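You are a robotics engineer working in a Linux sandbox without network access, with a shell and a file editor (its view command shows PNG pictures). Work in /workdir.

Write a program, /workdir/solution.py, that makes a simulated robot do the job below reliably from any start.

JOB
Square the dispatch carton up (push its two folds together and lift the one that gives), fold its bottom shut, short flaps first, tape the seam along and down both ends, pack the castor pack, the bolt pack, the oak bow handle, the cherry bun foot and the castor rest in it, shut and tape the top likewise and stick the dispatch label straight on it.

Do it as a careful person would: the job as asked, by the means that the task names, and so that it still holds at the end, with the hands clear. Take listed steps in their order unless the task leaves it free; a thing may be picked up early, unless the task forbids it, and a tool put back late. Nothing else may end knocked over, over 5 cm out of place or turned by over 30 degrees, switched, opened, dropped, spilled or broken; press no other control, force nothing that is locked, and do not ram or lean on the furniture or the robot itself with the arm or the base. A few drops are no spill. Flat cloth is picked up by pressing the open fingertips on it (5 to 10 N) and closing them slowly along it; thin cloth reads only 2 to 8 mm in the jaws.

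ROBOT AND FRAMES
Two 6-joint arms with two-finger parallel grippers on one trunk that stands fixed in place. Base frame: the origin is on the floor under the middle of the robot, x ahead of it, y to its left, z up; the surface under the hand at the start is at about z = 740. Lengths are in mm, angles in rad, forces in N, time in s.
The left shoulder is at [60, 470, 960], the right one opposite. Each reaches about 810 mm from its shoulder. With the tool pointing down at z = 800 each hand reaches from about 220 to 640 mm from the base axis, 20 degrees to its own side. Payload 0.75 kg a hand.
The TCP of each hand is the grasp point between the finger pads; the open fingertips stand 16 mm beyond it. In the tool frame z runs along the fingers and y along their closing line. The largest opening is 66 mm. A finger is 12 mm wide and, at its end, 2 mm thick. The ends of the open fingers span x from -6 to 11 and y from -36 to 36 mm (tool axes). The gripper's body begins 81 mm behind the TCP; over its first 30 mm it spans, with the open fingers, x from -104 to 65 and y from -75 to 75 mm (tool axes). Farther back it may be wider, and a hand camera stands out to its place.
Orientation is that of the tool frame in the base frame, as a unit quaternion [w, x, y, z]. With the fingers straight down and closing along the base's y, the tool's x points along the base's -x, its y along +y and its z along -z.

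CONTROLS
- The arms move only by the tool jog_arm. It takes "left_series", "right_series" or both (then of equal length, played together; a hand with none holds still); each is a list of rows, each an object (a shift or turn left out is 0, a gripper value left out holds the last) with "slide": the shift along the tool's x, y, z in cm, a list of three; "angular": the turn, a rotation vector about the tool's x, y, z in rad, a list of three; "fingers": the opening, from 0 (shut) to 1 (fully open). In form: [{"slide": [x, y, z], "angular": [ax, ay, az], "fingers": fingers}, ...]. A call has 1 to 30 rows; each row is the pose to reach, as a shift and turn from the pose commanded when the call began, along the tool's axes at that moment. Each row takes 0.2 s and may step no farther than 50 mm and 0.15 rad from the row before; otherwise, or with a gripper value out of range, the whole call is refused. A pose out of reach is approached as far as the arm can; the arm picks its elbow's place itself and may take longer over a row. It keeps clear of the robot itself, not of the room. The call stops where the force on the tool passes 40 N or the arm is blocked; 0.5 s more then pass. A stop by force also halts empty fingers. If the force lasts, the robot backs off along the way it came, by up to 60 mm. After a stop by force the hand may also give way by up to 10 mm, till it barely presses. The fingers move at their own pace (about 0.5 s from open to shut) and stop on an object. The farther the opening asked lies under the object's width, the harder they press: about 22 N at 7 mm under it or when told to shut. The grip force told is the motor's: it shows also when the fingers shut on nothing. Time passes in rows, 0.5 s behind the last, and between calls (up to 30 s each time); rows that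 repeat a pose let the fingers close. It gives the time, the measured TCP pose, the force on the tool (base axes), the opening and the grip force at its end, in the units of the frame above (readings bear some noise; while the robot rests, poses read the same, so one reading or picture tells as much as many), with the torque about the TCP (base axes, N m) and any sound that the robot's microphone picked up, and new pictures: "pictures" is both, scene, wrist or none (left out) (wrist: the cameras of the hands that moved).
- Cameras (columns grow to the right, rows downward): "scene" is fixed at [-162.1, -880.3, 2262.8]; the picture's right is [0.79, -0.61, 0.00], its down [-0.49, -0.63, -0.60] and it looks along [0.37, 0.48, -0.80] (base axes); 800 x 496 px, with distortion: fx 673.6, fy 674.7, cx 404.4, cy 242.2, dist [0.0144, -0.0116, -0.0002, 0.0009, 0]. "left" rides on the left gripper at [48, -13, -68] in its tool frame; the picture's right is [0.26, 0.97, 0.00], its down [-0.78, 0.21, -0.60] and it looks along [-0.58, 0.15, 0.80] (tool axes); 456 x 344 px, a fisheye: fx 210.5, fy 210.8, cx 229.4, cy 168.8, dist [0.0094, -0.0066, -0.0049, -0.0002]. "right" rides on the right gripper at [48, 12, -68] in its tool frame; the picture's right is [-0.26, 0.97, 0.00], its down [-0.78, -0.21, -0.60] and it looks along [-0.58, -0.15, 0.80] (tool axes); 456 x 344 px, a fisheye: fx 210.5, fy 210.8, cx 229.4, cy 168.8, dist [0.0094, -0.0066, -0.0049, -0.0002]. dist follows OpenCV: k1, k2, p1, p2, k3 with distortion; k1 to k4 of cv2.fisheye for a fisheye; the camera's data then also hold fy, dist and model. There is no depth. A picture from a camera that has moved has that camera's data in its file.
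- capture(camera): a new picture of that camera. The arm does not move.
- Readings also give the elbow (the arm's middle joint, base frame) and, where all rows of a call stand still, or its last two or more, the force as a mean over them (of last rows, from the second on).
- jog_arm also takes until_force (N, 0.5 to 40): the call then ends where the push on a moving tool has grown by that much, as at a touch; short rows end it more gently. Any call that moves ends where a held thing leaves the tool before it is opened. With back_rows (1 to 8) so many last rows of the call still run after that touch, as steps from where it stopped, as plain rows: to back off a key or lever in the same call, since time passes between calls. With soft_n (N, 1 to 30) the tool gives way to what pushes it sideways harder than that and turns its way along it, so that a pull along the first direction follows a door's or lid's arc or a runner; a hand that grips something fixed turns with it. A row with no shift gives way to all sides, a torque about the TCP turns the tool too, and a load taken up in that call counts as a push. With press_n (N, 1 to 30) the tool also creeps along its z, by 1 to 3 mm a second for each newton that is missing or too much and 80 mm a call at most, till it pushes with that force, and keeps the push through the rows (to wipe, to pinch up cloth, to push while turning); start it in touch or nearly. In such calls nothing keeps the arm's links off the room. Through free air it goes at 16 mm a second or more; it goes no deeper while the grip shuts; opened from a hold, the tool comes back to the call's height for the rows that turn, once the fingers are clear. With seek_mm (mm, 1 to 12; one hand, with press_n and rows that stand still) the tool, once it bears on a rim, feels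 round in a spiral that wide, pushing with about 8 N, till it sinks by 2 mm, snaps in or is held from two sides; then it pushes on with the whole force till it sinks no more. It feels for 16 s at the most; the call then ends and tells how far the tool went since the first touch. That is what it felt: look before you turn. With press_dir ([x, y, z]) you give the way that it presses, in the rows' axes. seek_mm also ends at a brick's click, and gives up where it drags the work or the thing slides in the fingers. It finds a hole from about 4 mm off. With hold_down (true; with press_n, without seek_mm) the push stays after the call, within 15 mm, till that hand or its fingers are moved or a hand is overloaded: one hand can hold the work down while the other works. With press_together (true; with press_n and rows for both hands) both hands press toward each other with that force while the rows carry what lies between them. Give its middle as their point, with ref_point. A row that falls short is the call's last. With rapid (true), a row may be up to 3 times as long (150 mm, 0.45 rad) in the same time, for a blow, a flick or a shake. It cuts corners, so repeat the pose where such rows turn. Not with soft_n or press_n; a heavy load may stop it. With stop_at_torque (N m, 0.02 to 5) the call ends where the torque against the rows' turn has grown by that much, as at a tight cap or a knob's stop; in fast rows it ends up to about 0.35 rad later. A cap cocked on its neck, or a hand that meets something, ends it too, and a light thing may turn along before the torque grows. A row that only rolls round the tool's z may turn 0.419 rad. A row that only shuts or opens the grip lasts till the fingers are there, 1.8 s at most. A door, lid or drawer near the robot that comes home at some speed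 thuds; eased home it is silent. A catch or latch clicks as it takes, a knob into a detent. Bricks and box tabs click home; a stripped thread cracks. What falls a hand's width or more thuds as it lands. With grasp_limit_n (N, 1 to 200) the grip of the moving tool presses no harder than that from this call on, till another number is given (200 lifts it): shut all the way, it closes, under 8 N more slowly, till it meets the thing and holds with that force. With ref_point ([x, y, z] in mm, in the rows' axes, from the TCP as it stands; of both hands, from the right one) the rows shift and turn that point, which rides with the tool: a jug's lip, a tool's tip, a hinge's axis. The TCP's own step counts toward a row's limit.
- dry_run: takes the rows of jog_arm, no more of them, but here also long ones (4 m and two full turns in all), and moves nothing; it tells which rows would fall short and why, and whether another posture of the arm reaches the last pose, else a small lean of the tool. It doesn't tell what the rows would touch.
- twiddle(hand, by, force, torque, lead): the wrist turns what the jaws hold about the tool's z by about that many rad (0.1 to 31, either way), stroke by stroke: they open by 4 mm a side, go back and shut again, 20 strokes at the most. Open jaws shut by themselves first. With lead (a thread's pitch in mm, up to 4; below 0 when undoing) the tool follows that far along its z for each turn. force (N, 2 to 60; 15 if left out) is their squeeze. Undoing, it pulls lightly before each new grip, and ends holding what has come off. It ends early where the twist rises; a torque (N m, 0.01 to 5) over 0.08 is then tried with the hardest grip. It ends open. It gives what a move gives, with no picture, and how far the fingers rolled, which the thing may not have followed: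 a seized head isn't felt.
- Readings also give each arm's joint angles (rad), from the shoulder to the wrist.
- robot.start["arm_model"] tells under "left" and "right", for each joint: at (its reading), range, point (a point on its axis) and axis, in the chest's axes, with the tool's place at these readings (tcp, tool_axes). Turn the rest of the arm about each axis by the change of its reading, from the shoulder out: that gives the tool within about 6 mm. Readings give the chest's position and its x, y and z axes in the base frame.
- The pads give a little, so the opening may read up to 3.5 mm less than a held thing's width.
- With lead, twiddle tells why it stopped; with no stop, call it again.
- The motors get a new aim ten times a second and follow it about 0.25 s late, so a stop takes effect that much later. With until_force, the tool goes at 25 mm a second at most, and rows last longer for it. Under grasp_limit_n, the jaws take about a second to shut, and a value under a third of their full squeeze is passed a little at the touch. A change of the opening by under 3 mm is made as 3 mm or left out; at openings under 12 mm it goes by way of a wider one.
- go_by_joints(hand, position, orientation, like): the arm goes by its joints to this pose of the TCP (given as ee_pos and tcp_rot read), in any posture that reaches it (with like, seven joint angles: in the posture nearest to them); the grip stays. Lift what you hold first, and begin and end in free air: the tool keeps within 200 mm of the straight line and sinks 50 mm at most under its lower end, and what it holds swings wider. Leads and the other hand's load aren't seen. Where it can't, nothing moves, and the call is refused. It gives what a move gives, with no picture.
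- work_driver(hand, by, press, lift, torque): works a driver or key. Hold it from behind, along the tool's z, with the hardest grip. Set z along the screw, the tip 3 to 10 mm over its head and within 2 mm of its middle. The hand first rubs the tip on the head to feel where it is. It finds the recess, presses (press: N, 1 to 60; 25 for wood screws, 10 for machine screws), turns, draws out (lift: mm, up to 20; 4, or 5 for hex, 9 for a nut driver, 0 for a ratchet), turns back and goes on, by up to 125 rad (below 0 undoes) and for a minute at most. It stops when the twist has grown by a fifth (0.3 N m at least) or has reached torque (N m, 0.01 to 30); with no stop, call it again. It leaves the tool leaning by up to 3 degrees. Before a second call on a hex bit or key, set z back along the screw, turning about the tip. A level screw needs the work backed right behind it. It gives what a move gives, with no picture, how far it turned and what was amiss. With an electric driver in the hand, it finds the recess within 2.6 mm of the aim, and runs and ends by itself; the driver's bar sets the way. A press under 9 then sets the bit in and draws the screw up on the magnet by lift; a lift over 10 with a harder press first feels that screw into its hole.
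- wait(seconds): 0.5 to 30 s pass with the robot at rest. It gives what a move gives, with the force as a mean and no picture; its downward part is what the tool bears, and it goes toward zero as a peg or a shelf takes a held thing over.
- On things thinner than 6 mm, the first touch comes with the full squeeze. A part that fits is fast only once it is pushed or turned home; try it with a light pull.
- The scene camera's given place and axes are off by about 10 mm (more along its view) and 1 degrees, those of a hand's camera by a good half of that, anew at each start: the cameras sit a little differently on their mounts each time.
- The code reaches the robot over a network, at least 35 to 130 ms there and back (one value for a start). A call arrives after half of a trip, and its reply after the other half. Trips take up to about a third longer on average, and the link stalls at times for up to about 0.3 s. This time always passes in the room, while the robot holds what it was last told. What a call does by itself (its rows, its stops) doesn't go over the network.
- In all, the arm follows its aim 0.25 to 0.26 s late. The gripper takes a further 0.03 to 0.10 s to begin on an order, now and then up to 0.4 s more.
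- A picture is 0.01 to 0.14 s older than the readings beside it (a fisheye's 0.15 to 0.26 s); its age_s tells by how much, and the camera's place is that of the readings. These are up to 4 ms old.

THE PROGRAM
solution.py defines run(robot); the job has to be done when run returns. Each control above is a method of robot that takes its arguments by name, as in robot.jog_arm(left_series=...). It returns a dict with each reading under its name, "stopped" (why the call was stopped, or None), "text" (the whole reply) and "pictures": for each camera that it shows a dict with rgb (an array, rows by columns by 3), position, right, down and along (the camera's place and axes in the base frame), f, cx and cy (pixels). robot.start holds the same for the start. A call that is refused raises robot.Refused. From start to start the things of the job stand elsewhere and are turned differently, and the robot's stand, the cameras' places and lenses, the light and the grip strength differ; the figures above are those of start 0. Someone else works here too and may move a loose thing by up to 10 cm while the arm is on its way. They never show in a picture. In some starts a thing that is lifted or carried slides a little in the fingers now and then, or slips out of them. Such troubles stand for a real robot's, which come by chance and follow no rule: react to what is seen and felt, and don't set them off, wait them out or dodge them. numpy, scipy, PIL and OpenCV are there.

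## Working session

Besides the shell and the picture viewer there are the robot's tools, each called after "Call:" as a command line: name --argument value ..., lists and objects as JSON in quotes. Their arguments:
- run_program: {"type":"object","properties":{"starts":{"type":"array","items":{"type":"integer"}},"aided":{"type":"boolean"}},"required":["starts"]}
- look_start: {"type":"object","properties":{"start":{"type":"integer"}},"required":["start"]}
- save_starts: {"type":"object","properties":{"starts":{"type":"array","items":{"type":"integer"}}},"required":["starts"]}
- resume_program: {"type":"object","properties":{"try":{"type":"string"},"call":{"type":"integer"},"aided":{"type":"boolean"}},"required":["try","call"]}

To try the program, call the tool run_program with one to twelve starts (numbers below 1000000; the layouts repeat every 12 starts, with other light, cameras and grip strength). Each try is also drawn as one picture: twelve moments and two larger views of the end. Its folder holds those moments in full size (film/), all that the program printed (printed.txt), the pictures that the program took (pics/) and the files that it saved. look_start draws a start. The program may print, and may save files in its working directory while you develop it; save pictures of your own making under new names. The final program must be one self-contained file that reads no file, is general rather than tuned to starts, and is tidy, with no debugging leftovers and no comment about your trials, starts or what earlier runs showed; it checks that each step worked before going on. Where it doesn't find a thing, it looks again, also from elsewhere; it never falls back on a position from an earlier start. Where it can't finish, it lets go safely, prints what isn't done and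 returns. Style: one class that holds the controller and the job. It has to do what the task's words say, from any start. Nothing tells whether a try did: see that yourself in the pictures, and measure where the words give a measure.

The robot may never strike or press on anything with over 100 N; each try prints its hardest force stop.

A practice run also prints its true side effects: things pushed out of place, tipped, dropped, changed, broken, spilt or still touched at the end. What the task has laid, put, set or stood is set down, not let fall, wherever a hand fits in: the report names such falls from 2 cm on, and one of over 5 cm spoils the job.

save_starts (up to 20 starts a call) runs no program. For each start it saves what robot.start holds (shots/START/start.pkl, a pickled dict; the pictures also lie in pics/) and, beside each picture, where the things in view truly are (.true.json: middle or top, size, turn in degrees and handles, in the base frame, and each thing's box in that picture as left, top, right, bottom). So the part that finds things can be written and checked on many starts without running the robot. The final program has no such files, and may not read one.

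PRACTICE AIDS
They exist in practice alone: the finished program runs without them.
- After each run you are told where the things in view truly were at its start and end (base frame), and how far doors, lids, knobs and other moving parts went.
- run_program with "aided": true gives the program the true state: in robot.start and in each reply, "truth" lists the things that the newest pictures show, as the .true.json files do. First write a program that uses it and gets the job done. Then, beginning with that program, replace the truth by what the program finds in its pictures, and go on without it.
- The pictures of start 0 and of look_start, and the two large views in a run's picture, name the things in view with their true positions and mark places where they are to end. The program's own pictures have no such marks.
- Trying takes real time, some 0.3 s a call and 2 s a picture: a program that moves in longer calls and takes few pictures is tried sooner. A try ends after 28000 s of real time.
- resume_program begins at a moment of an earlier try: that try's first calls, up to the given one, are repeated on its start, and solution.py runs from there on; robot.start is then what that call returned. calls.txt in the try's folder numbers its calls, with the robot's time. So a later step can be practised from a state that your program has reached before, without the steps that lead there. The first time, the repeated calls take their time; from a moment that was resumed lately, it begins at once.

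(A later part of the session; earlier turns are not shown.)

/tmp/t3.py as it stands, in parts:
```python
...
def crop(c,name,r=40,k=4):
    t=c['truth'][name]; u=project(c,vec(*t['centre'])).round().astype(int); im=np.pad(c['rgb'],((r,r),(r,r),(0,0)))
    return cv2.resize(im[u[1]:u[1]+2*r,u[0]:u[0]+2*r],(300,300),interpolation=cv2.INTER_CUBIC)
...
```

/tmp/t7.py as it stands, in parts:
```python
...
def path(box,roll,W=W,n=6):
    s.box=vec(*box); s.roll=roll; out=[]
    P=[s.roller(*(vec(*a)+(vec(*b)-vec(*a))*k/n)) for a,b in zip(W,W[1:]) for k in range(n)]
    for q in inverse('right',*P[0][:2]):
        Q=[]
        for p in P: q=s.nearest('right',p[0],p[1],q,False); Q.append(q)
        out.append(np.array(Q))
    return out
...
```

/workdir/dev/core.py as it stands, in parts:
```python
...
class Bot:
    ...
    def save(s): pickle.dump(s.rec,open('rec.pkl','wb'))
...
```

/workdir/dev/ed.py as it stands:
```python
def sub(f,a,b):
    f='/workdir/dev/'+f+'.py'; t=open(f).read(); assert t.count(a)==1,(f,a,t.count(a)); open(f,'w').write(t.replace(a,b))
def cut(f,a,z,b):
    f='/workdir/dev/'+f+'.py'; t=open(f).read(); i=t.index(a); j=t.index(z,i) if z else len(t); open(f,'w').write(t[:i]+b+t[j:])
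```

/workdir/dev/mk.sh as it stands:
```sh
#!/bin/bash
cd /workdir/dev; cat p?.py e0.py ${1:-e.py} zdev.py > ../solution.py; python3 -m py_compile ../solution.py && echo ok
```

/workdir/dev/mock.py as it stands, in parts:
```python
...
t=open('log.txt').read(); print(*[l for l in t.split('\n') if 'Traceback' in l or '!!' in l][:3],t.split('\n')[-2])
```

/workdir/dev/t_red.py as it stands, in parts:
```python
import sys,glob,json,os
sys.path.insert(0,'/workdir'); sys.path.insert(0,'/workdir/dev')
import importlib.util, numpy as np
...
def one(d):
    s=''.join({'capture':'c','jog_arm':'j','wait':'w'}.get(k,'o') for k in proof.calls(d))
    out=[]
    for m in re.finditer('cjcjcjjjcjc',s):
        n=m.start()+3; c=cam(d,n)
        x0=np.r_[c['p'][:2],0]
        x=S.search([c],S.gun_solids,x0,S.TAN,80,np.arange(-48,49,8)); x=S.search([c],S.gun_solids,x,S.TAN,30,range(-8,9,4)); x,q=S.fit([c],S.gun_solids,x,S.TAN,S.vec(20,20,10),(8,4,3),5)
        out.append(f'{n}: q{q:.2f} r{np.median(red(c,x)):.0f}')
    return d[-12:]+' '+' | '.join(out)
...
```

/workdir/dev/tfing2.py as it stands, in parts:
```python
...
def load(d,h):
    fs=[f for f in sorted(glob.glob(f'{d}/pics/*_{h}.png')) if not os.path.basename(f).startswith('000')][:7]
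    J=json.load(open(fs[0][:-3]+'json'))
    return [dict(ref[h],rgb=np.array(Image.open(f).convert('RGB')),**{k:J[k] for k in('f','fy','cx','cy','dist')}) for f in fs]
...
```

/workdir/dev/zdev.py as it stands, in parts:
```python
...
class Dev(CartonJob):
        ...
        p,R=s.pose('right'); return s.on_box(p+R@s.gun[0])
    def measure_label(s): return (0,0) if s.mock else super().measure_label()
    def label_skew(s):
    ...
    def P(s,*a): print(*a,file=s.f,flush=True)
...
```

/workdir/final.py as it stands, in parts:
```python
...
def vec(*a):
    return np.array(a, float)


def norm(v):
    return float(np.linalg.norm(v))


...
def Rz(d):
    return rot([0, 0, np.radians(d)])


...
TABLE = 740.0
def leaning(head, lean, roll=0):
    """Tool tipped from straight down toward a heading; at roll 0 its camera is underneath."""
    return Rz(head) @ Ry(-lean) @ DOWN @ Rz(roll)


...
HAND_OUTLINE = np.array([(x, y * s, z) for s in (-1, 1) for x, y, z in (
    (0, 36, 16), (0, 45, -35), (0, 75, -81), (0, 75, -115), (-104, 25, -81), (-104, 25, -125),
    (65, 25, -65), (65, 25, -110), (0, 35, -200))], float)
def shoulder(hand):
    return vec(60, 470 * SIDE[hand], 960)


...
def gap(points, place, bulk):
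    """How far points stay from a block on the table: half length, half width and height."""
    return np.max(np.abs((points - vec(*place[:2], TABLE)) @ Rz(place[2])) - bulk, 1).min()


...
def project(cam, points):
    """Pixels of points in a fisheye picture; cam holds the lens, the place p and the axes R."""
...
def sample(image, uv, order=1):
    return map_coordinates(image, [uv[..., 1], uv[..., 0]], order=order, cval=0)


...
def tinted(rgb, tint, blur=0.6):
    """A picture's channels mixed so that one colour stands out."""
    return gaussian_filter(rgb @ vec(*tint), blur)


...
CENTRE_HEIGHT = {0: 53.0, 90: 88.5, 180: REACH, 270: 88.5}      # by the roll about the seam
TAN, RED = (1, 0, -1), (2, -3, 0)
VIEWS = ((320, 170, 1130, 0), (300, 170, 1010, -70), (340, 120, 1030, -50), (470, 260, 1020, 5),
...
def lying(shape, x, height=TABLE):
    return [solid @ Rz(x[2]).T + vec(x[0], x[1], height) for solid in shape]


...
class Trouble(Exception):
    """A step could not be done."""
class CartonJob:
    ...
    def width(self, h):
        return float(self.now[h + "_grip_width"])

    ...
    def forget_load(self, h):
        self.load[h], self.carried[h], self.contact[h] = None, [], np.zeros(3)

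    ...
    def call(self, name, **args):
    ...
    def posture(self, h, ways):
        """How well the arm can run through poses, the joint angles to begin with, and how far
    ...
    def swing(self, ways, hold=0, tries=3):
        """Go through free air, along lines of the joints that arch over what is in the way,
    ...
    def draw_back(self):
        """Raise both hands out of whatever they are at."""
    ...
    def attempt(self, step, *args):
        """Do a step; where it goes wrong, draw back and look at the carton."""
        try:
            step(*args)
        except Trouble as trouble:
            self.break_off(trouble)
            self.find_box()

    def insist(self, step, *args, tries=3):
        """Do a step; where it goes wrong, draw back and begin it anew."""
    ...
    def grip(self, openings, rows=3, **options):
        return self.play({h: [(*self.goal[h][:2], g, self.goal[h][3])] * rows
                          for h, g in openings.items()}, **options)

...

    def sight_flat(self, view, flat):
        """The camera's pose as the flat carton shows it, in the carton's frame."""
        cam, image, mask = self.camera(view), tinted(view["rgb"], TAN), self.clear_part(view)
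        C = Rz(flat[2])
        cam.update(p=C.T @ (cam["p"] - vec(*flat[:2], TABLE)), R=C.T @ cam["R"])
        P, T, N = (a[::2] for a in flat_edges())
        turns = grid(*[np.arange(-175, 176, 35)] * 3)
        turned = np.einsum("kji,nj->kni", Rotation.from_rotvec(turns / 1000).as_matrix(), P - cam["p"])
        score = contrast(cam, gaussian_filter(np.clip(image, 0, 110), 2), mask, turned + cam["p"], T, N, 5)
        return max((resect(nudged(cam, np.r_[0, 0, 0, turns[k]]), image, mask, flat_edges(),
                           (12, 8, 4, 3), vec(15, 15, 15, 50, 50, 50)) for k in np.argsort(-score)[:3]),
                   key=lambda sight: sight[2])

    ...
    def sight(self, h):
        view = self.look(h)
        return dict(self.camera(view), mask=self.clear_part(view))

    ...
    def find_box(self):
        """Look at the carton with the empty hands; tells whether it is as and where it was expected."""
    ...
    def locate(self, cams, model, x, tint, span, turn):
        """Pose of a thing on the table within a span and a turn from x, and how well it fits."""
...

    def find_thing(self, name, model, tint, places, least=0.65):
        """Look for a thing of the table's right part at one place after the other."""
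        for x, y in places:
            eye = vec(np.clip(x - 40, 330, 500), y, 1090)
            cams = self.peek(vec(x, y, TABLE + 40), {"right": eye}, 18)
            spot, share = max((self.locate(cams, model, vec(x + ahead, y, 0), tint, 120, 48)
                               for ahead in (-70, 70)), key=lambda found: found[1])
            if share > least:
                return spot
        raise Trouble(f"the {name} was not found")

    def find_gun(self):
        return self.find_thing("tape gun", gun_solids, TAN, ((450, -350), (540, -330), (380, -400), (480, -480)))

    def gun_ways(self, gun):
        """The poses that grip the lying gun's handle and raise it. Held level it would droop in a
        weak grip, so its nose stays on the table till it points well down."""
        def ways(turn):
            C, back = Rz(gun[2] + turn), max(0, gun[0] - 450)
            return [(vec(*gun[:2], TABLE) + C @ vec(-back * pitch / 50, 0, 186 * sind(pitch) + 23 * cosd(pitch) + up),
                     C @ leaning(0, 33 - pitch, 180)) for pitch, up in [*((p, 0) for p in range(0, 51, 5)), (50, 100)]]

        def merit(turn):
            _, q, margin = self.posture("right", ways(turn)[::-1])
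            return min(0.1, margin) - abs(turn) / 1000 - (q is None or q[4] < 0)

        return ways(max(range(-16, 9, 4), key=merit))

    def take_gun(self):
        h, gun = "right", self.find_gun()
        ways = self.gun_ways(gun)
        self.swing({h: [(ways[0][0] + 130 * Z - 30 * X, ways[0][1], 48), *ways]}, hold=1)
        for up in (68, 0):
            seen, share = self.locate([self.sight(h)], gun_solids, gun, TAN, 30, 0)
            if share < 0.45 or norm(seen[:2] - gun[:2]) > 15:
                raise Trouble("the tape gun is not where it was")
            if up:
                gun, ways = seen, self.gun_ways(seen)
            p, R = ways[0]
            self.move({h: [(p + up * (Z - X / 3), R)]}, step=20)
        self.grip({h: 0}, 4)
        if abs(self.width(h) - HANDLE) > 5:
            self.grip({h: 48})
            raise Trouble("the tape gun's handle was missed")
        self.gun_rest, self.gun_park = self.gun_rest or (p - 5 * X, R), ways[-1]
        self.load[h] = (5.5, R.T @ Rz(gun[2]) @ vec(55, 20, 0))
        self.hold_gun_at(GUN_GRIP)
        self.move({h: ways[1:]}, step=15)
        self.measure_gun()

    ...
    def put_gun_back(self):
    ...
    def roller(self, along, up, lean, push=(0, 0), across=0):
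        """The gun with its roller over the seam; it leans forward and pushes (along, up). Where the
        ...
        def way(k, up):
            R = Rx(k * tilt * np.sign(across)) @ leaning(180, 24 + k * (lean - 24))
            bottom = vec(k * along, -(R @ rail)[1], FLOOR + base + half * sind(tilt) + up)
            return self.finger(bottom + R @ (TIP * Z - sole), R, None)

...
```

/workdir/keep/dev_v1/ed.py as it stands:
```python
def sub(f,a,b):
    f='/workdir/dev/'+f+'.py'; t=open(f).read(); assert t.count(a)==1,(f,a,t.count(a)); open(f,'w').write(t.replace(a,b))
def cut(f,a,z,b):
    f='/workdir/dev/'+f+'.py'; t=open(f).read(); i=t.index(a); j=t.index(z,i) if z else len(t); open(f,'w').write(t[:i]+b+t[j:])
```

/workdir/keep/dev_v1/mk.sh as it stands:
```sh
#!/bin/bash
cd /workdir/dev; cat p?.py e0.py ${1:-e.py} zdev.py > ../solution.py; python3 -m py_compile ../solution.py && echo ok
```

```bash
cd /workdir && grep -n "find_thing" dev/p?.py && python3 - <<'E'
import sys
sys.path.insert(0,'/workdir/dev')
from ed import *
sub('p5','''    def find_thing(self, name, model, tint, places, least=0.65):
        """Look for a thing of the table's right part at one place after the other."""''','''    def find_thing(self, name, model, tint, places, least=0.65, turns=(0,)):
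        """Look for a thing of the table's right part at one place after the other."""''')
sub('p5','''            spot, share = max((self.locate(cams, model, vec(x + ahead, y, 0), tint, 120, 48)
                               for ahead in (-70, 70)), key=lambda found: found[1])''','''            spot, share = max((self.locate(cams, model, vec(x + ahead, y, turn), tint, 120, 48)
                               for ahead in (-70, 70) for turn in turns), key=lambda found: found[1])''')
sub('p5','''        return self.find_thing("tape gun", gun_solids, TAN, ((450, -350), (540, -330), (380, -400), (480, -480)))
''','''        """Where the gun lies; after a fall it may point any way."""
        return self.find_thing("tape gun", gun_solids, TAN, ((450, -350), (540, -330), (380, -400), (480, -480)),
                               turns=(0, 90, -90, 180) if self.gun_rest else (0,))
''')
sub('p5','''        ways = self.gun_ways(gun)
        self.swing({h: [(ways[0][0] + 130 * Z - 30 * X, ways[0][1], 48), *ways]}, hold=1)
        for up in (68, 0):
            seen, share = self.locate([self.sight(h)], gun_solids, gun, TAN, 30, 0)
            self.P('   near', seen - gun, share)
            if share < 0.45 or norm(seen[:2] - gun[:2]) > 15:
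                raise Trouble("the tape gun is not where it was")
''','''        ways = self.gun_ways(gun)
        self.P('   room', gap(ways[0][0] + HAND_OUTLINE @ ways[0][1].T, self.box, self.bulk), self.posture(h, ways)[2])
        if self.gun_rest and (gap(ways[0][0] + HAND_OUTLINE @ ways[0][1].T, self.box, self.bulk) < 0
                              or self.posture(h, ways)[2] < -0.03):
            raise Trouble("the tape gun has fallen where the hand cannot take it")
        self.swing({h: [(ways[0][0] + 130 * Z - 30 * X, ways[0][1], 48), *ways]}, hold=1)
        for up in (68, 0):
            cam = self.sight(h)
            seen, share = self.locate([cam], gun_solids, gun, TAN, 30, 0)
            handle = project(cam, lying([np.outer(range(-60, 1, 6), X)], seen, TABLE + 46)[0])
            red = np.median(sample(tinted(cam["rgb"], CRIMSON), handle))
            self.P('   near', seen - gun, share, red)
            if share < 0.45 or red < 45 or norm(seen[:2] - gun[:2]) > 15:
                raise Trouble("the tape gun is not where it was")
''')
sub('p0','TAN, RED = (1, 0, -1), (2, -3, 0)','TAN, RED, CRIMSON = (1, 0, -1), (2, -3, 0), (1, -2, 1)')
E
sed -i 's/for m in re.finditer(.cjcjcjjjcjc.,s):/for m in re.finditer("cjcjcjjjcjc",s):/; s/n=m.start()+3; c=cam(d,n)/n=m.start()+5; c=cam(d,n)/' dev/t_red.py && python3 dev/t_red.py runs/121_* runs/118_* runs/111_* | tr '\n' ' ' | grep -o "q[0-9.]* r[-0-9]*" | sort -t r -k2 -n | sed -n '1,8p;$p'
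cat > dev/e_gd.py <<'E'
FR=float(open('/workdir/dev/frac.txt').read())
def exp(s):
    h='right'
    course=[s.roller(*w) for w in ((-185,-10,-40),(-135,-52,-53),(-120,16,-5),(-60,13,20),(60,13,25),(140,-5,62),(135,-48,62),(170,20,30))]
    play=s.play
    def part(paths,*a,**k):
        s.play=play; P=paths[h]; play({h:P[:max(1,int(len(P)*FR))]})
    s.play=part; s.swing({h:course})
    s.grip({h:s.width(h)+6},3); s.forget_load(h); s.call('wait',seconds=1)
    s.draw_back(); s.find_box(); s.call('capture',camera='scene'); t=s.T().get('red tape gun'); s.P('DROP',FR,t and (t['centre'],t['yaw'],t['tilt']))
    s.insist(s.return_gun,tries=2); s.call('capture',camera='scene'); t=s.T().get('red tape gun'); s.P('BACK',t and (t['centre'],t['yaw'],t['tilt']))
E
echo 0.3 > dev/frac.txt; python3 dev/mock.py 2>&1 | head -3; cat dev/mock.py | head -30
```

```text
dev/p5.py:12:    def find_thing(self, name, model, tint, places, least=0.65):
dev/p5.py:25:        return self.find_thing("tape gun", gun_solids, TAN, ((450, -350), (540, -330), (380, -400), (480, -480)))
dev/p7.py:5:        return self.find_thing("label", label_solids, WHITE, ((540, -500), (660, -460), (420, -530), (560, -390)), 0.8)
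q0.95 r77
q0.92 r79
q0.95 r79
q0.94 r80
q0.95 r80
q0.82 r82
q0.73 r84
q0.77 r84
q0.93 r116
Traceback (most recent call last):
  File "/workdir/dev/mock.py", line 43, in <module>
    m=Mock(a); os.makedirs('/tmp/mock',exist_ok=True); os.chdir('/tmp/mock'); S.run(m)
"""mock.py START | mock.py RUNDIR CALL : kinematics only"""
import sys,os,pickle,json,glob,numpy as np
sys.path.insert(0,'/workdir'); import solution as S
from scipy.spatial.transform import Rotation as Rot
class Refused(Exception): pass
class Mock:
    mock=True; Refused=Refused
    def __init__(s,a):
        k=a[0] if len(a)==1 else str(int(a[0].rstrip('/').split('start')[-1].split('_')[0])%12)
        s.layout=int(k); s.start=pickle.load(open(f'/workdir/shots/{k}/start.pkl','rb')); s.pics=s.start['pictures']
        s.start['truth']=list({t['name']:t for f in glob.glob(f'/workdir/shots/{k}/pics/*.true.json') for t in json.load(open(f))['things']}.values())
        s.cmd={}; s.seat={}
        for h in S.HANDS:
            p,R=s.pose(h); c=s.pics[h]; s.seat[h]=(R.T@(c['position']-p),R.T@np.array([c['right'],c['down'],c['along']]).T)
        if len(a)>1: f=f'{a[0]}/snaps/{a[1]}.pkl'; open('/workdir/dev/resume.txt','a').write(f+'\n'); sn=pickle.load(open(f,'rb')); s.start={**sn[0],'pictures':{}}
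        s.now=dict(s.start); s.cmd={h:s.pose(h) for h in S.HANDS}
        if len(a)>1: s.cmd=dict(sn[1]['sent'])
    def pose(s,h):
        w,x,y,z=s.start[h+'_tcp_rot']; return np.array(s.start[h+'_ee_pos']),Rot.from_quat([x,y,z,w]).as_matrix()
    def put(s,h,p,R,q=None):
        q=S.CartonJob.nearest(h,p,R,np.delete(np.array(s.now[h+'_joint angles']),2) if q is None else q,False)
        x,y,z,w=Rot.from_matrix(R).as_quat(); s.now.update({h+'_ee_pos':list(p),h+'_tcp_rot':[w,x,y,z],h+'_joint angles':list(np.insert(q,2,0))})
    def out(s,dt,**k): s.now['t']+=dt; return {**s.now,'stopped':None,'text':'','pictures':{},'heard':'rip, snap',**k}
    def jog_arm(s,**a):
        for h in S.HANDS:
            rows=a.get(h+'_series')
            if not rows: continue
            assert len(rows)<=30; n=len(rows); p0,R0=last=s.cmd[h]
            for r in rows:
                p,R=p0+R0@np.array(r['slide'])*10,R0@S.rot(r['angular'])
```

```bash
cd /workdir && sh dev/mk.sh e_gd.py && echo /workdir/runs/122_start132/snaps/114.pkl >> dev/resume.txt && ls runs/122_start132/snaps/114.pkl
```

```text
ok
runs/122_start132/snaps/114.pkl
```

Call:
resume_program --try "122_start132" --call 114 --aided true

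```text
start 132: the program ran to its end; ended at 273 s after 35 calls; force stops 0; side effects: none; picture: runs/123_start132/film.png
truly, at the start (base frame, mm): castor pack middle [459.0, 400.0, 757.0], turned 156.0 degrees; dispatch carton inside top [429.0, 69.0, 828.0], turned -105.0 degrees; bolt pack middle [565.0, 266.0, 755.0], turned -123.0 degrees; oak bow handle middle [423.0, 285.0, 755.0], turned 104.0 degrees; cherry bun foot middle [670.0, 282.0, 759.0], turned -176.0 degrees; castor rest middle [324.0, 363.0, 749.0], turned -139.0 degrees; dispatch label middle [462.0, -498.0, 815.0], turned -86.0 degrees; dispatch carton back bottom flap middle [336.0, -82.0, 752.0], turned to 0.0 degrees (shut 90.0, open 0.0); dispatch carton right bottom flap middle [331.0, -116.0, 745.0], turned to -0.0 degrees (shut 90.0, open 0.0); dispatch carton back wall middle [427.0, -107.0, 752.0], turned to 178.0 degrees (shut 90.0, open 0.0); dispatch carton right wall middle [417.0, -141.0, 745.0], turned to 2.0 degrees (shut 90.0, open 0.0); dispatch carton front bottom flap middle [382.0, 82.0, 742.0], turned to 0.0 degrees (shut 90.0, open 0.0); dispatch carton left bottom flap middle [395.0, 115.0, 749.0], turned to 0.0 degrees (shut 90.0, open 0.0); dispatch carton back top flap middle [517.0, -132.0, 752.0], turned to 0.0 degrees (shut 90.0, open 0.0); dispatch carton right top flap middle [504.0, -165.0, 745.0], turned to -0.0 degrees (shut 90.0, open 0.0); dispatch carton left wall middle [481.0, 91.0, 749.0], turned to 2.0 degrees (shut 90.0, open 0.0)
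truly, at the end (base frame, mm): dispatch carton middle [359.0, -146.0, 876.0], turned -47.0 degrees; castor pack middle [459.0, 400.0, 757.0], turned 156.0 degrees; dispatch carton inside top [422.0, -87.0, 921.0], turned -47.0 degrees; bolt pack middle [565.0, 266.0, 755.0], turned -123.0 degrees; oak bow handle middle [423.0, 285.0, 755.0], turned 104.0 degrees; cherry bun foot middle [670.0, 282.0, 759.0], turned -176.0 degrees; castor rest middle [324.0, 363.0, 749.0], turned -139.0 degrees; dispatch label middle [462.0, -498.0, 815.0], turned -86.0 degrees; dispatch carton left bottom flap middle [367.0, -29.0, 924.0], turned to 88.4 degrees (shut 90.0, open 0.0); dispatch carton back bottom flap middle [459.0, -51.0, 953.0], turned to 53.3 degrees (shut 90.0, open 0.0); dispatch carton front bottom flap middle [384.0, -122.0, 953.0], turned to 53.1 degrees (shut 90.0, open 0.0); dispatch carton left wall middle [338.0, 2.0, 876.0], turned to 89.9 degrees (shut 90.0, open 0.0); dispatch carton back wall middle [485.0, -27.0, 876.0], turned to 90.1 degrees (shut 90.0, open 0.0); dispatch carton right bottom flap middle [476.0, -144.0, 924.0], turned to 88.5 degrees (shut 90.0, open 0.0); label feeder middle [488.0, -496.0, 777.0], turned -86.0 degrees; dispatch carton left top flap middle [338.0, 2.0, 787.0], turned to -0.0 degrees (shut 90.0, open 0.0)
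truly, parts that move: dispatch carton back bottom flap turns from 90 (shut) to 0 (open) degrees: 0 at the start, -1.5 to 90.3 on the way, 53.3 at the end; dispatch carton right bottom flap turns from 90 (shut) to 0 (open) degrees: -0 at the start, -0 to 147.6 on the way, 88.5 at the end; dispatch carton back wall turns from 90 (shut) to 0 (open) degrees: 178 at the start, 45 to 178 on the way, 90.1 at the end; dispatch carton right wall turns from 90 (shut) to 0 (open) degrees: 2 at the start, 2 to 135 on the way, 89.9 at the end; dispatch carton front bottom flap turns from 90 (shut) to 0 (open) degrees: 0 at the start, -1.4 to 90.3 on the way, 53.1 at the end; dispatch carton left bottom flap turns from 90 (shut) to 0 (open) degrees: 0 at the start, 0 to 147.5 on the way, 88.4 at the end; dispatch carton back top flap turns from 90 (shut) to 0 (open) degrees: 0 at the start, 0 to 5.4 on the way, 1.4 at the end; dispatch carton right top flap turns from 90 (shut) to 0 (open) degrees: -0 at the start, -0 to -0 on the way, -0 at the end
Setback at 252 s: the tape gun was not found.
Setback at 269 s: the tape gun was not found.
```

```bash
cd /workdir && cp keep/final_v6.py solution.py; cut -c1-200 runs/123_start132/log.txt; python3 - <<'E'
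from PIL import Image
im=Image.open('/workdir/runs/123_start132/film.png'); im.crop((0,600,1280,1000)).save('/tmp/x.png')
E
```

```text
resumed 114 0.5
   fit 123 [415.6 -89.5 133.8   0.9] q0.83 err [-6.4 -3.   0.8] [-1.  -0.1  0.2] [ 2.3  1.  -0.2]
DROP 0.3 None
   find tape gun [ 551.1 -219.4  -39.1] 0.5230769230769231
   find tape gun [ 699.5 -211.6  186.5] 0.4945054945054945
   find tape gun [ 560.1 -253.2  141.4] 0.33962264150943394
   find tape gun [ 583.  -300.2  147.7] 0.31875
  !! the tape gun was not found
   fit 138 [416.4 -88.6 133.5   1.4] q0.88 err [-5.6 -2.1  0.5] [-1.  -1.1  0.7] [0.9 1.  0.2]
   find tape gun [ 660.8 -317.8   97. ] 0.4573643410852713
   find tape gun [ 556.3 -212.1  -44.3] 0.371900826446281
   find tape gun [ 561.  -249.4  138.6] 0.35714285714285715
   find tape gun [ 597.4 -284.5  135.1] 0.3230769230769231
  !! the tape gun was not found
Traceback run:2107 exp:1991 insist:785 return_gun:1884 take_gun:1343 find_gun:1325 find_thing:1321 Trouble('the tape gun was not found')
real 104 s, sim 273 s
```

View /tmp/x.png

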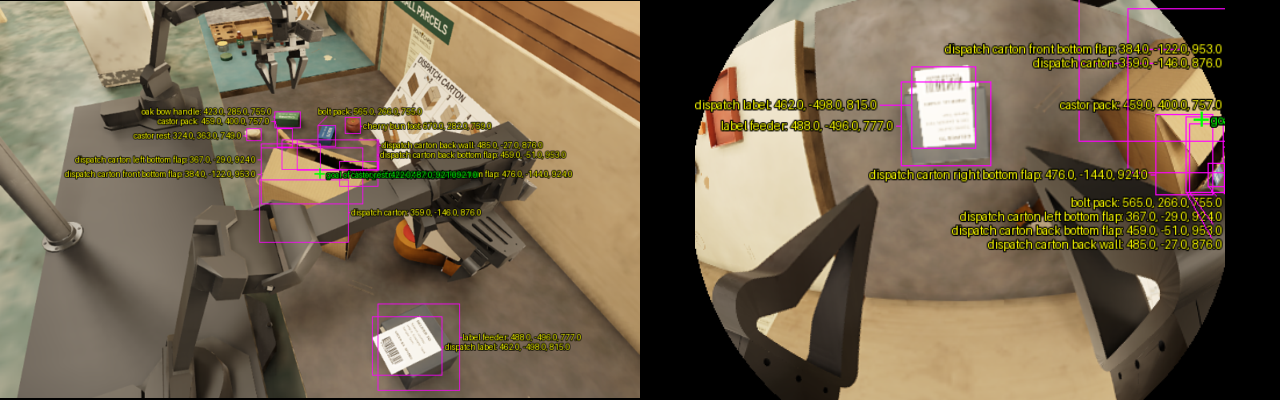

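```bash
cd /workdir && python3 - <<'E'
import glob,pickle
from PIL import Image, ImageDraw
fs=sorted(glob.glob('runs/123_start132/views/*_r.pkl'))[:5]
print(fs)
M=Image.new('RGB',(456*3,344*2))
for k,f in enumerate(fs):
    v=pickle.load(open(f,'rb'))[0]; M.paste(Image.fromarray(v['rgb']),((k%3)*456,(k//3)*344)); print({k:(t['centre'],t['yaw'],t['tilt']) for k,t in v['truth'].items() if 'gun' in k})
M.save('/tmp/x.png')
E
```

```text
['runs/123_start132/views/123_r.pkl', 'runs/123_start132/views/126_r.pkl', 'runs/123_start132/views/128_r.pkl', 'runs/123_start132/views/130_r.pkl', 'runs/123_start132/views/132_r.pkl']
{}
{}
{'red tape gun': ([644.0, -211.0, 767.0], -96.0, 176)}
{}
{}
```

View /tmp/x.png

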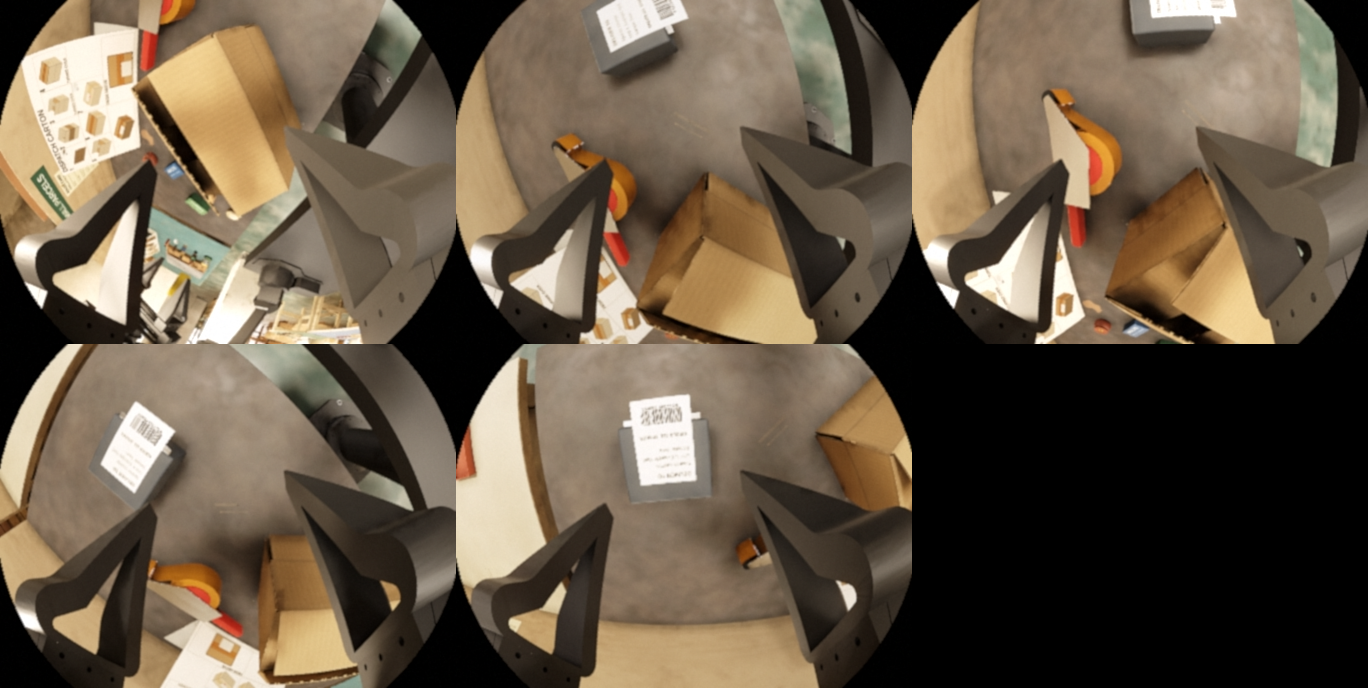

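```bash
cd /workdir && cat dev/mall; sh dev/mk.sh; for k in 0 1 2 3 4 5 6 7 8 9 10 11; do python3 dev/mock.py $k >/dev/null 2>&1; echo $k $(grep -m1 room /tmp/mock/log.txt) $(grep -c Traceback /tmp/mock/log.txt); done
cat > dev/e_gl.py <<'E'
def exp(s):
    h='right'
    def T(tag): s.call('capture',camera='right'); t=s.T().get('red tape gun'); s.P(tag,t and (t['centre'],t['yaw'],t['tilt']))
    s.put_gun_back()
    for n in (5,11,12):
        move=s.move
        def part(ways,**k):
            if len(ways.get(h,()))==11:
                del s.move; move({h:ways[h][:n-1]},**k); s.grip({h:s.width(h)+6},3); s.forget_load(h); raise Trouble('let fall')
            move(ways,**k)
        s.move=part
        s.attempt(s.take_gun); T('DROP')
        s.insist(s.return_gun,tries=2); T('BACK')
E
sh dev/mk.sh e_gl.py; echo /workdir/runs/122_start132/snaps/109.pkl >> dev/resume.txt; ls runs/122_start132/snaps/109.pkl
```

```text
#!/bin/bash
cd /workdir; for k in ${@:-0 1 2 3 4 5 6 7 8 9 10 11}; do echo -n "$k "; python3 dev/mock.py $k | tail -1; done
ok
0 room 68.77029118435742 0.1354142514846961 1
1 room 68.88224216608425 0.11093921354622305 1
2 room 52.84092860332835 0.25 1
3 room 61.10099101624492 0.1473339654622614 1
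4 room 111.09339575292829 0.17168760411108464 1
5 room 40.64310233680662 0.1377243972052593 1
6 room 66.88376751201766 0.1195164503174393 1
7 room 107.52381887725902 0.25 1
8 room 68.77029118435742 0.1354142514846961 1
9 room 68.77029118435742 0.1354142514846961 1
10 room 92.25280618630201 0.1354782793205751 1
11 room 68.77029118435742 0.1354142514846961 1
ok
runs/122_start132/snaps/109.pkl
```

```bash
cd /workdir && grep Traceback /tmp/mock/log.txt | cut -c1-250
```

```text
Traceback run:1942 g:2093 seal:1890 insist:785 lay_tape:1873 take_gun:1357 Trouble('the tape gun is not where it was')
```

Call:
resume_program --try "122_start132" --call 109 --aided true

```text
start 132: the program ran to its end; ended at 420 s after 118 calls; force stops 0; side effects: none; picture: runs/124_start132/film.png
truly, at the start (base frame, mm): castor pack middle [459.0, 400.0, 757.0], turned 156.0 degrees; dispatch carton inside top [429.0, 69.0, 828.0], turned -105.0 degrees; bolt pack middle [565.0, 266.0, 755.0], turned -123.0 degrees; oak bow handle middle [423.0, 285.0, 755.0], turned 104.0 degrees; cherry bun foot middle [670.0, 282.0, 759.0], turned -176.0 degrees; castor rest middle [324.0, 363.0, 749.0], turned -139.0 degrees; dispatch label middle [462.0, -498.0, 815.0], turned -86.0 degrees; dispatch carton back bottom flap middle [336.0, -82.0, 752.0], turned to 0.0 degrees (shut 90.0, open 0.0); dispatch carton right bottom flap middle [331.0, -116.0, 745.0], turned to -0.0 degrees (shut 90.0, open 0.0); dispatch carton back wall middle [427.0, -107.0, 752.0], turned to 178.0 degrees (shut 90.0, open 0.0); dispatch carton right wall middle [417.0, -141.0, 745.0], turned to 2.0 degrees (shut 90.0, open 0.0); dispatch carton front bottom flap middle [382.0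, 82.0, 742.0], turned to 0.0 degrees (shut 90.0, open 0.0); dispatch carton left bottom flap middle [395.0, 115.0, 749.0], turned to 0.0 degrees (shut 90.0, open 0.0); dispatch carton back top flap middle [517.0, -132.0, 752.0], turned to 0.0 degrees (shut 90.0, open 0.0); dispatch carton right top flap middle [504.0, -165.0, 745.0], turned to -0.0 degrees (shut 90.0, open 0.0); dispatch carton left wall middle [481.0, 91.0, 749.0], turned to 2.0 degrees (shut 90.0, open 0.0)
truly, at the end (base frame, mm): dispatch carton middle [359.0, -145.0, 876.0], turned -47.0 degrees; castor pack middle [459.0, 400.0, 757.0], turned 156.0 degrees; bolt pack middle [565.0, 266.0, 755.0], turned -123.0 degrees; oak bow handle middle [423.0, 285.0, 755.0], turned 104.0 degrees; cherry bun foot middle [670.0, 282.0, 759.0], turned -176.0 degrees; castor rest middle [324.0, 363.0, 749.0], turned -139.0 degrees; dispatch label middle [462.0, -498.0, 815.0], turned -86.0 degrees; dispatch carton left bottom flap middle [368.0, -28.0, 924.0], turned to 88.4 degrees (shut 90.0, open 0.0); dispatch carton back bottom flap middle [460.0, -49.0, 953.0], turned to 53.3 degrees (shut 90.0, open 0.0); dispatch carton front bottom flap middle [383.0, -122.0, 954.0], turned to 51.1 degrees (shut 90.0, open 0.0); dispatch carton left wall middle [338.0, 3.0, 876.0], turned to 90.0 degrees (shut 90.0, open 0.0); dispatch carton back wall middle [485.0, -26.0, 876.0], turned to 90.0 degrees (shut 90.0, open 0.0); dispatch carton right bottom flap middle [476.0, -143.0, 924.0], turned to 88.5 degrees (shut 90.0, open 0.0); dispatch carton left top flap middle [338.0, 3.0, 787.0], turned to -0.0 degrees (shut 90.0, open 0.0); dispatch carton right wall middle [506.0, -174.0, 876.0], turned to 90.0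 degrees (shut 90.0, open 0.0); red tape gun middle [370.0, -388.0, 769.0], turned 7.0 degrees
truly, parts that move: dispatch carton back bottom flap turns from 90 (shut) to 0 (open) degrees: 0 at the start, -1.5 to 90.3 on the way, 53.3 at the end; dispatch carton right bottom flap turns from 90 (shut) to 0 (open) degrees: -0 at the start, -0 to 147.6 on the way, 88.5 at the end; dispatch carton back wall turns from 90 (shut) to 0 (open) degrees: 178 at the start, 45 to 178 on the way, 90 at the end; dispatch carton right wall turns from 90 (shut) to 0 (open) degrees: 2 at the start, 2 to 135 on the way, 90 at the end; dispatch carton front bottom flap turns from 90 (shut) to 0 (open) degrees: 0 at the start, -1.4 to 90.3 on the way, 51.1 at the end; dispatch carton left bottom flap turns from 90 (shut) to 0 (open) degrees: 0 at the start, 0 to 147.5 on the way, 88.4 at the end; dispatch carton back top flap turns from 90 (shut) to 0 (open) degrees: 0 at the start, 0 to 5.4 on the way, 2.2 at the end; dispatch carton right top flap turns from 90 (shut) to 0 (open) degrees: -0 at the start, -0 to -0 on the way, -0 at the end
Setback at 253 s: let fall.
Setback at 307 s: let fall.
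Setback at 380 s: let fall.
Setback at 395 s: a move ended early: the arm fell short.
Setback at 414 s: a move ended early: the arm fell short.
```

```bash
cd /workdir && cp keep/final_v6.py solution.py; grep -v "measured\|   fit" runs/124_start132/log.txt | cut -c1-200
```

```text
resumed 109 0.8
   in hand [ 1.2  1.9 59.4  2.4  0. ] 0.97 [-400.4   11.6   52.9]
   find tape gun [ 500.5 -335.6    0.5] 0.9933774834437086
   room 15.080864328308053 0.1482924436643116
   near [-1.1 -0.3  0.3] 1.0 109.33148587422302
   near [-0.7  0.8 -0.1] 0.9774436090225563 100.22515496949815
  !! let fall
DROP None
   find tape gun [ 468.  -356.7    1.5] 1.0
   room 33.68412320738565 0.15272974298038422
   near [-2.   0.7  0.3] 1.0 104.62945608230515
   near [-1.5  0.7 -0.1] 0.8905109489051095 93.03497595224674
   in hand [-0.6  5.5 56.8  1.7  0. ] 0.97 [-322.4   89.7  -64.8]
   in hand [-0.2  3.2 57.6  2.9  0.1] 0.95 [-395.7   12.1   47.6]
BACK ([537.0, -320.0, 769.0], 0.0, 0)
   find tape gun [ 494.7 -336.8    0.6] 0.9933774834437086
   room 18.905992024046682 0.14518667465328283
   near [-0.4  0.6  0.4] 1.0 102.61942497339653
   near [-1.1  1.  -0.2] 0.9398496240601504 93.74274923001849
  !! let fall
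DROP None
   find tape gun [ 406.5 -421.3   11.6] 1.0
   room 118.60457586794391 0.09542259161508504
   near [-3.5  0.8 -0.2] 0.8910256410256411 100.34885618355327
   near [-2.4 -1.1 -0.3] 0.7803030303030303 89.95969673328852
   in hand [-4.5  3.8 51.   1.   0.1] 0.99 [-302.1  152.4  -73.3]
   in hand [-6.8  7.4 46.5 -0.2 -0. ] 0.98 [-393.    30.3   21.4]
BACK ([532.0, -317.0, 769.0], -2.0, 0)
   find tape gun [ 489.9 -331.6   -0.9] 0.9801324503311258
   room 16.60462079806966 0.1786800302307494
   near [-1.2  0.2  0.3] 1.0 103.35578300729019
   near [-0.4  0.5  0. ] 0.9090909090909091 98.57810555304235
  !! let fall
DROP None
   find tape gun [ 334.5 -411.5    8.2] 0.9296875
   room 159.63480347745943 0.1350722626262577
   near [-4.2  1.  -0.2] 0.8450704225352113 88.56247392978064
  >> 213 right hand out of reach, approached as far as the arm can: row 5 (row 5: the arm would meet the robot's body; short by 10.0 mm and 0.0 rad)
  !! a move ended early: the arm fell short
   find tape gun [ 334.1 -411.8    8.1] 0.952
   room 160.11434500273583 0.1355129863901472
   near [-4.   1.3 -0.2] 0.8391608391608392 94.37856027448622
  >> 224 right hand out of reach, approached as far as the arm can: row 4 (row 4: the arm would meet the robot's body; short by 4.0 mm and 0.0 rad)
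  !! a move ended early: the arm fell short
Traceback run:2109 exp:1993 insist:785 return_gun:1884 take_gun:1361 move:665 play:2096 play:637 Trouble('a move ended early: the arm fell short')
real 421 s, sim 420 s
```

```bash
cd /workdir && python3 - <<'E'
import pickle
for k,t in sorted(pickle.load(open('dev/guns.pkl','rb')).items()): print(k,t['centre'],t['yaw'])
E
grep -h -m1 "find tape gun" runs/*/log.txt | awk '{print $0}' | tr -d '[]' | awk '{printf "%d %d %d\n",$4/10,$5/10,$6/4}' | sort -n | uniq -c | head -40; grep -n "def pull_closer" -A32 dev/p6.py
```

```text
1 [490.0, -340.0, 769.0] 2.0
2 [566.0, -341.0, 769.0] -7.0
3 [560.0, -361.0, 769.0] 5.0
4 [422.0, -350.0, 769.0] -2.0
5 [510.0, -318.0, 769.0] 3.0
6 [499.0, -350.0, 769.0] 0.0
7 [392.0, -321.0, 769.0] -9.0
10 [449.0, -349.0, 769.0] 0.0
      2 35 -33 -1
      7 35 -33 -2
     12 37 -37 0
      1 38 -34 -2
      4 40 -37 0
      1 41 -37 0
      7 45 -35 0
      2 45 -36 0
      3 46 -33 0
      2 46 -33 1
      1 46 -35 0
      7 46 -36 0
      1 47 -33 1
      2 50 -33 -2
      7 50 -33 0
      8 50 -34 -2
      1 51 -33 -2
      3 51 -34 -2
      1 51 -38 1
      6 52 -34 -1
      2 52 -35 -1
      7 52 -35 2
      8 52 -38 1
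      1 55 -21 -9
      1 60 -30 0
      4 60 -31 0
70:    def pull_closer(self, item, spot, far):
71-        """Bring an item from the edge of the reach to where the hand can take it from above: a pack
72-        that lies crosswise is raked by its far edge, anything else is gripped."""
73-        h, out = "left", heading(spot[:2] - shoulder("left")[:2])
74-        askew = 0 if item.round else wrap(spot[2] - out, 180)
75-        rake = item.size[1] > 30 and abs(askew) > 50
76-        turn = wrap(askew + 90, 180) if rake else askew - np.clip(askew, -30, 30) * (item.size[1] < 30)
77-        ahead, back = Rz(out + turn) @ X, -far * Rz(out) @ X
78-        tip = vec(*spot[:2], TABLE + 12) + rake * (ahead * (item.size[1] / 2 + 4) + (item.size[2] - 12) * Z)
79-        for lean in range(12, 41, 2):
80-            R = Rz(out + turn) @ Rx(-min(10, lean - 12) * sind(turn)) @ leaning(0, lean)
81-            if self.posture(h, [at_tip(tip + 45 * Z, R), at_tip(tip, R)])[0] > 0.05:
82-                break
83-        self.P('pull', item.name, rake, lean, turn, far)
84-        opening, push = (36, -4 * Z) if rake else (FULL_OPEN, None)
85-        self.swing({h: [at_tip(tip + 90 * Z - 25 * ahead, R, opening), at_tip(tip, R), at_tip(tip + back, R)]})
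86-        self.move({h: [at_tip(tip + 45 * Z, R)]}, step=20)
87-        self.move({h: [at_tip(tip, R, opening, push)]}, step=12)
88-        if not rake:
89-            self.grip({h: 0}, 6, grasp_limit_n=GENTLE)
90-        self.move({h: [at_tip(tip + back, R, None, push)]}, step=12)
91-        self.grip({h: opening})
92-        self.move({h: [at_tip(tip + back + 90 * Z, R)]}, step=20)
93-        return spot + back
94-
95-    def close_in(self, upright):
96-        """Bring the hand over an item, where a close look confirms it; returns the item as it lies."""
97-        h, item, spot = "left", upright, self.spots[upright.name]
98-        for _ in range(5):
99-            possible, ways, _ = self.best_grasp(item, spot)
100-            if not possible:
101-                home = unit(shoulder(h) * (1, 1, 0) - spot * (1, 1, 0))
102-                far = next((far for far in range(10, 200, 10) if self.best_grasp(item, spot + far * home)[0]), 150)
```

```bash
cd /workdir && grep -h "MOVED" runs/*/log.txt | awk '{print $3,$4}' | sort | uniq -c; python3 - <<'E'
import sys
sys.path.insert(0,'/workdir/dev')
from ed import *
sub('p5','''        weak grip, so its nose stays on the table till it points well down."""
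        def ways(turn):
            C, back = Rz(gun[2] + turn), max(0, gun[0] - 450)
''','''        weak grip, so its nose stays on the table till it points well down. Close to the shoulder
        there is no room for the hand to lean far."""
        def ways(turn):
            C, back = Rz(gun[2] + turn), max(-60, gun[0] - 450)
            lean = np.clip((norm(gun[:2] - shoulder("right")[:2]) - 200) / 3.3, 10, 33)
''')
sub('p5','leaning(0, 33 - pitch, 180))','leaning(0, lean - pitch, 180))')
sub('p5','self.box, self.bulk) < 0\n                              or self.posture','self.box, self.bulk) < -15\n                              or self.posture')
E
ls runs | grep -E "start(7|19|31|43|55|67|79|91|103|115|127|139)$" | while read d; do [ -d runs/$d/snaps ] && echo $d $(grep -m1 -n "measured" runs/$d/log.txt | cut -c1-30); done | tail -5; ls runs | grep -E "start(4|16|28|40|52|64|76|88|100|112|124|136)$" | while read d; do [ -d runs/$d/snaps ] && echo $d $(grep -m1 -n "measured" runs/$d/log.txt | cut -c1-30); done | tail -3
python3 - <<'E'
import re
p='/workdir/dev/zdev.py'; s=open(p).read()
if 'def sight' not in s:
    s=s.replace("    def measure_label(s)","    def sight(s,h):\n        c=super().sight(h)\n        return dict(c,rgb=np.zeros_like(c['rgb'])+np.uint8([200,50,50])) if s.mock and sys._getframe(1).f_code.co_name=='take_gun' else c\n    def measure_label(s)")
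    open(p,'w').write(s)
E
sh dev/mk.sh; for k in 0 1 2 3 4 5 6 7 10; do python3 dev/mock.py $k >/dev/null 2>&1; echo $k $(grep -m1 room /tmp/mock/log.txt) $(grep -c '!!' /tmp/mock/log.txt) $(grep Traceback /tmp/mock/log.txt | cut -c1-200); done
```

```text
      3 bolt pack
      3 carton [424.0,
      1 carton [427.0,
      1 carton [440.0,
      1 carton [451.0,
      1 carton [452.0,
      1 carton [454.0,
      1 carton [469.0,
      1 carton [479.0,
      2 cherry bun
      1 label [404.0,
      6 red tape
088_start43 32:109 measured g55 tw-0.8 tru
092_start55 31:109 measured g55 tw-0.7 tru
097_start67 32:109 measured g46 tw-0.6 tru
117_start115 31:109 measured g54 tw-1.6 tru
120_start67 31:109 measured g46 tw-0.1 tru
115_start100
115_start88
117_start112 32:109 measured g53 tw-0.6 tru
ok
0 room 68.77029118435742 0.1354142514846961 0
1 room 68.88224216608425 0.11093921354622305 0
2 room 52.84092860332835 0.25 0
3 room 61.10099101624492 0.1473339654622614 0
4 room 111.09339575292829 0.14530215083358522 0
5 room 40.64310233680662 0.1377243972052593 0
6 room 66.88376751201766 0.1195164503174393 0
7 room 107.52381887725902 0.25 0
10 room 92.25280618630201 0.12150749125759575 0
```

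```bash
cd /workdir && grep "MOVED.*red tape" runs/*/log.txt | cut -c1-140; grep -n "in hand\|measured\|find tape" runs/120_start67/log.txt | head -8 | cut -c1-150;  grep -n "in hand\|measured\|find tape" runs/117_start115/log.txt | head -3 | cut -c1-150; sed -i 's/for n in (5,11,12)/for n in (8,11,12)/' dev/e_gl.py; sh dev/mk.sh e_gl.py; echo /workdir/runs/120_start67/snaps/99.pkl >> dev/resume.txt; ls runs/120_start67/snaps/{97,98,99,100,109}.pkl; sed -n 95,110p runs/120_start67/calls.txt | tr '\n' ' '
```

```text
runs/076_start23/log.txt:  MOVED 171 red tape gun [560.0, -355.0, 971.0] [733.0, -443.0, 789.0]
runs/087_start34/log.txt:  MOVED 312 red tape gun [448.0, -353.0, 769.0] [437.0, -340.0, 769.0]
runs/092_start51/log.txt:  MOVED 344 red tape gun [476.0, -360.0, 976.0] [598.0, -153.0, 818.0]
runs/092_start53/log.txt:  MOVED 357 red tape gun [508.0, -319.0, 769.0] [495.0, -306.0, 769.0]
runs/097_start60/log.txt:  MOVED 369 red tape gun [545.0, -317.0, 769.0] [530.0, -304.0, 769.0]
runs/119_start131/log.txt:  MOVED 454 red tape gun [546.0, -326.0, 769.0] [534.0, -313.0, 769.0]
2:   find tape gun [ 355.  -334.7   -8. ] 1.0
27:   find tape gun [ 355.  -334.2   -8.2] 0.9834710743801653
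30:   in hand [ 0.6  8.  47.1  0.3 -0. ] 0.99 [-222.   189.4  -81.2]
31:109 measured g46 tw-0.1 true [-214.  197.  -81.] model [-222.  189.  -81.] F [-0.  -0.1 -6.4]
34:   in hand [ 0.3  8.3 43.5  0.9  0. ] 0.99 [-189.1  -12.3   -6.9]
35:116 measured g43 tw-0.5 true [-181.  -11.    0.] model [-189.  -12.   -7.] F [ 4.6  3.7 -5.5]
44:   in hand [ 3.4  7.7 44.3  0.7  0. ] 1.00 [-111.2   -0.2   14.6]
45:122 measured g43 tw0.1 true [-106.   -5.   18.] model [-112.   -0.   14.] F [-2.9 -4.4 -3.1]
2:   find tape gun [ 354.1 -334.4   -7.8] 1.0
27:   find tape gun [ 354.6 -334.    -8.1] 0.9915966386554622
30:   in hand [-2.2  4.9 55.4  0.4  0. ] 0.97 [-235.6  180.2  -65.1]
ok
runs/120_start67/snaps/100.pkl
runs/120_start67/snaps/109.pkl
runs/120_start67/snaps/97.pkl
runs/120_start67/snaps/99.pkl
95 191.6 s wait 96 193.8 s jog_arm 97 197.6 s jog_arm 98 197.6 s capture 99 197.7 s capture 100 200.7 s jog_arm 101 200.8 s capture 102 206.1 s jog_arm 103 206.1 s capture 104 207.6 s jog_arm 105 207.6 s capture 106 209.0 s jog_arm 107 210.6 s jog_arm 108 216.2 s jog_arm 109 216.3 s capture 110 217.3 s jog_arm ls: cannot access 'runs/120_start67/snaps/98.pkl': No such file or directory
```

```bash
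cd /workdir && sed -i 's/^    s.put_gun_back()/    s.take_gun(); s.put_gun_back()/' dev/e_gl.py && sh dev/mk.sh e_gl.py
```

```text
ok
```

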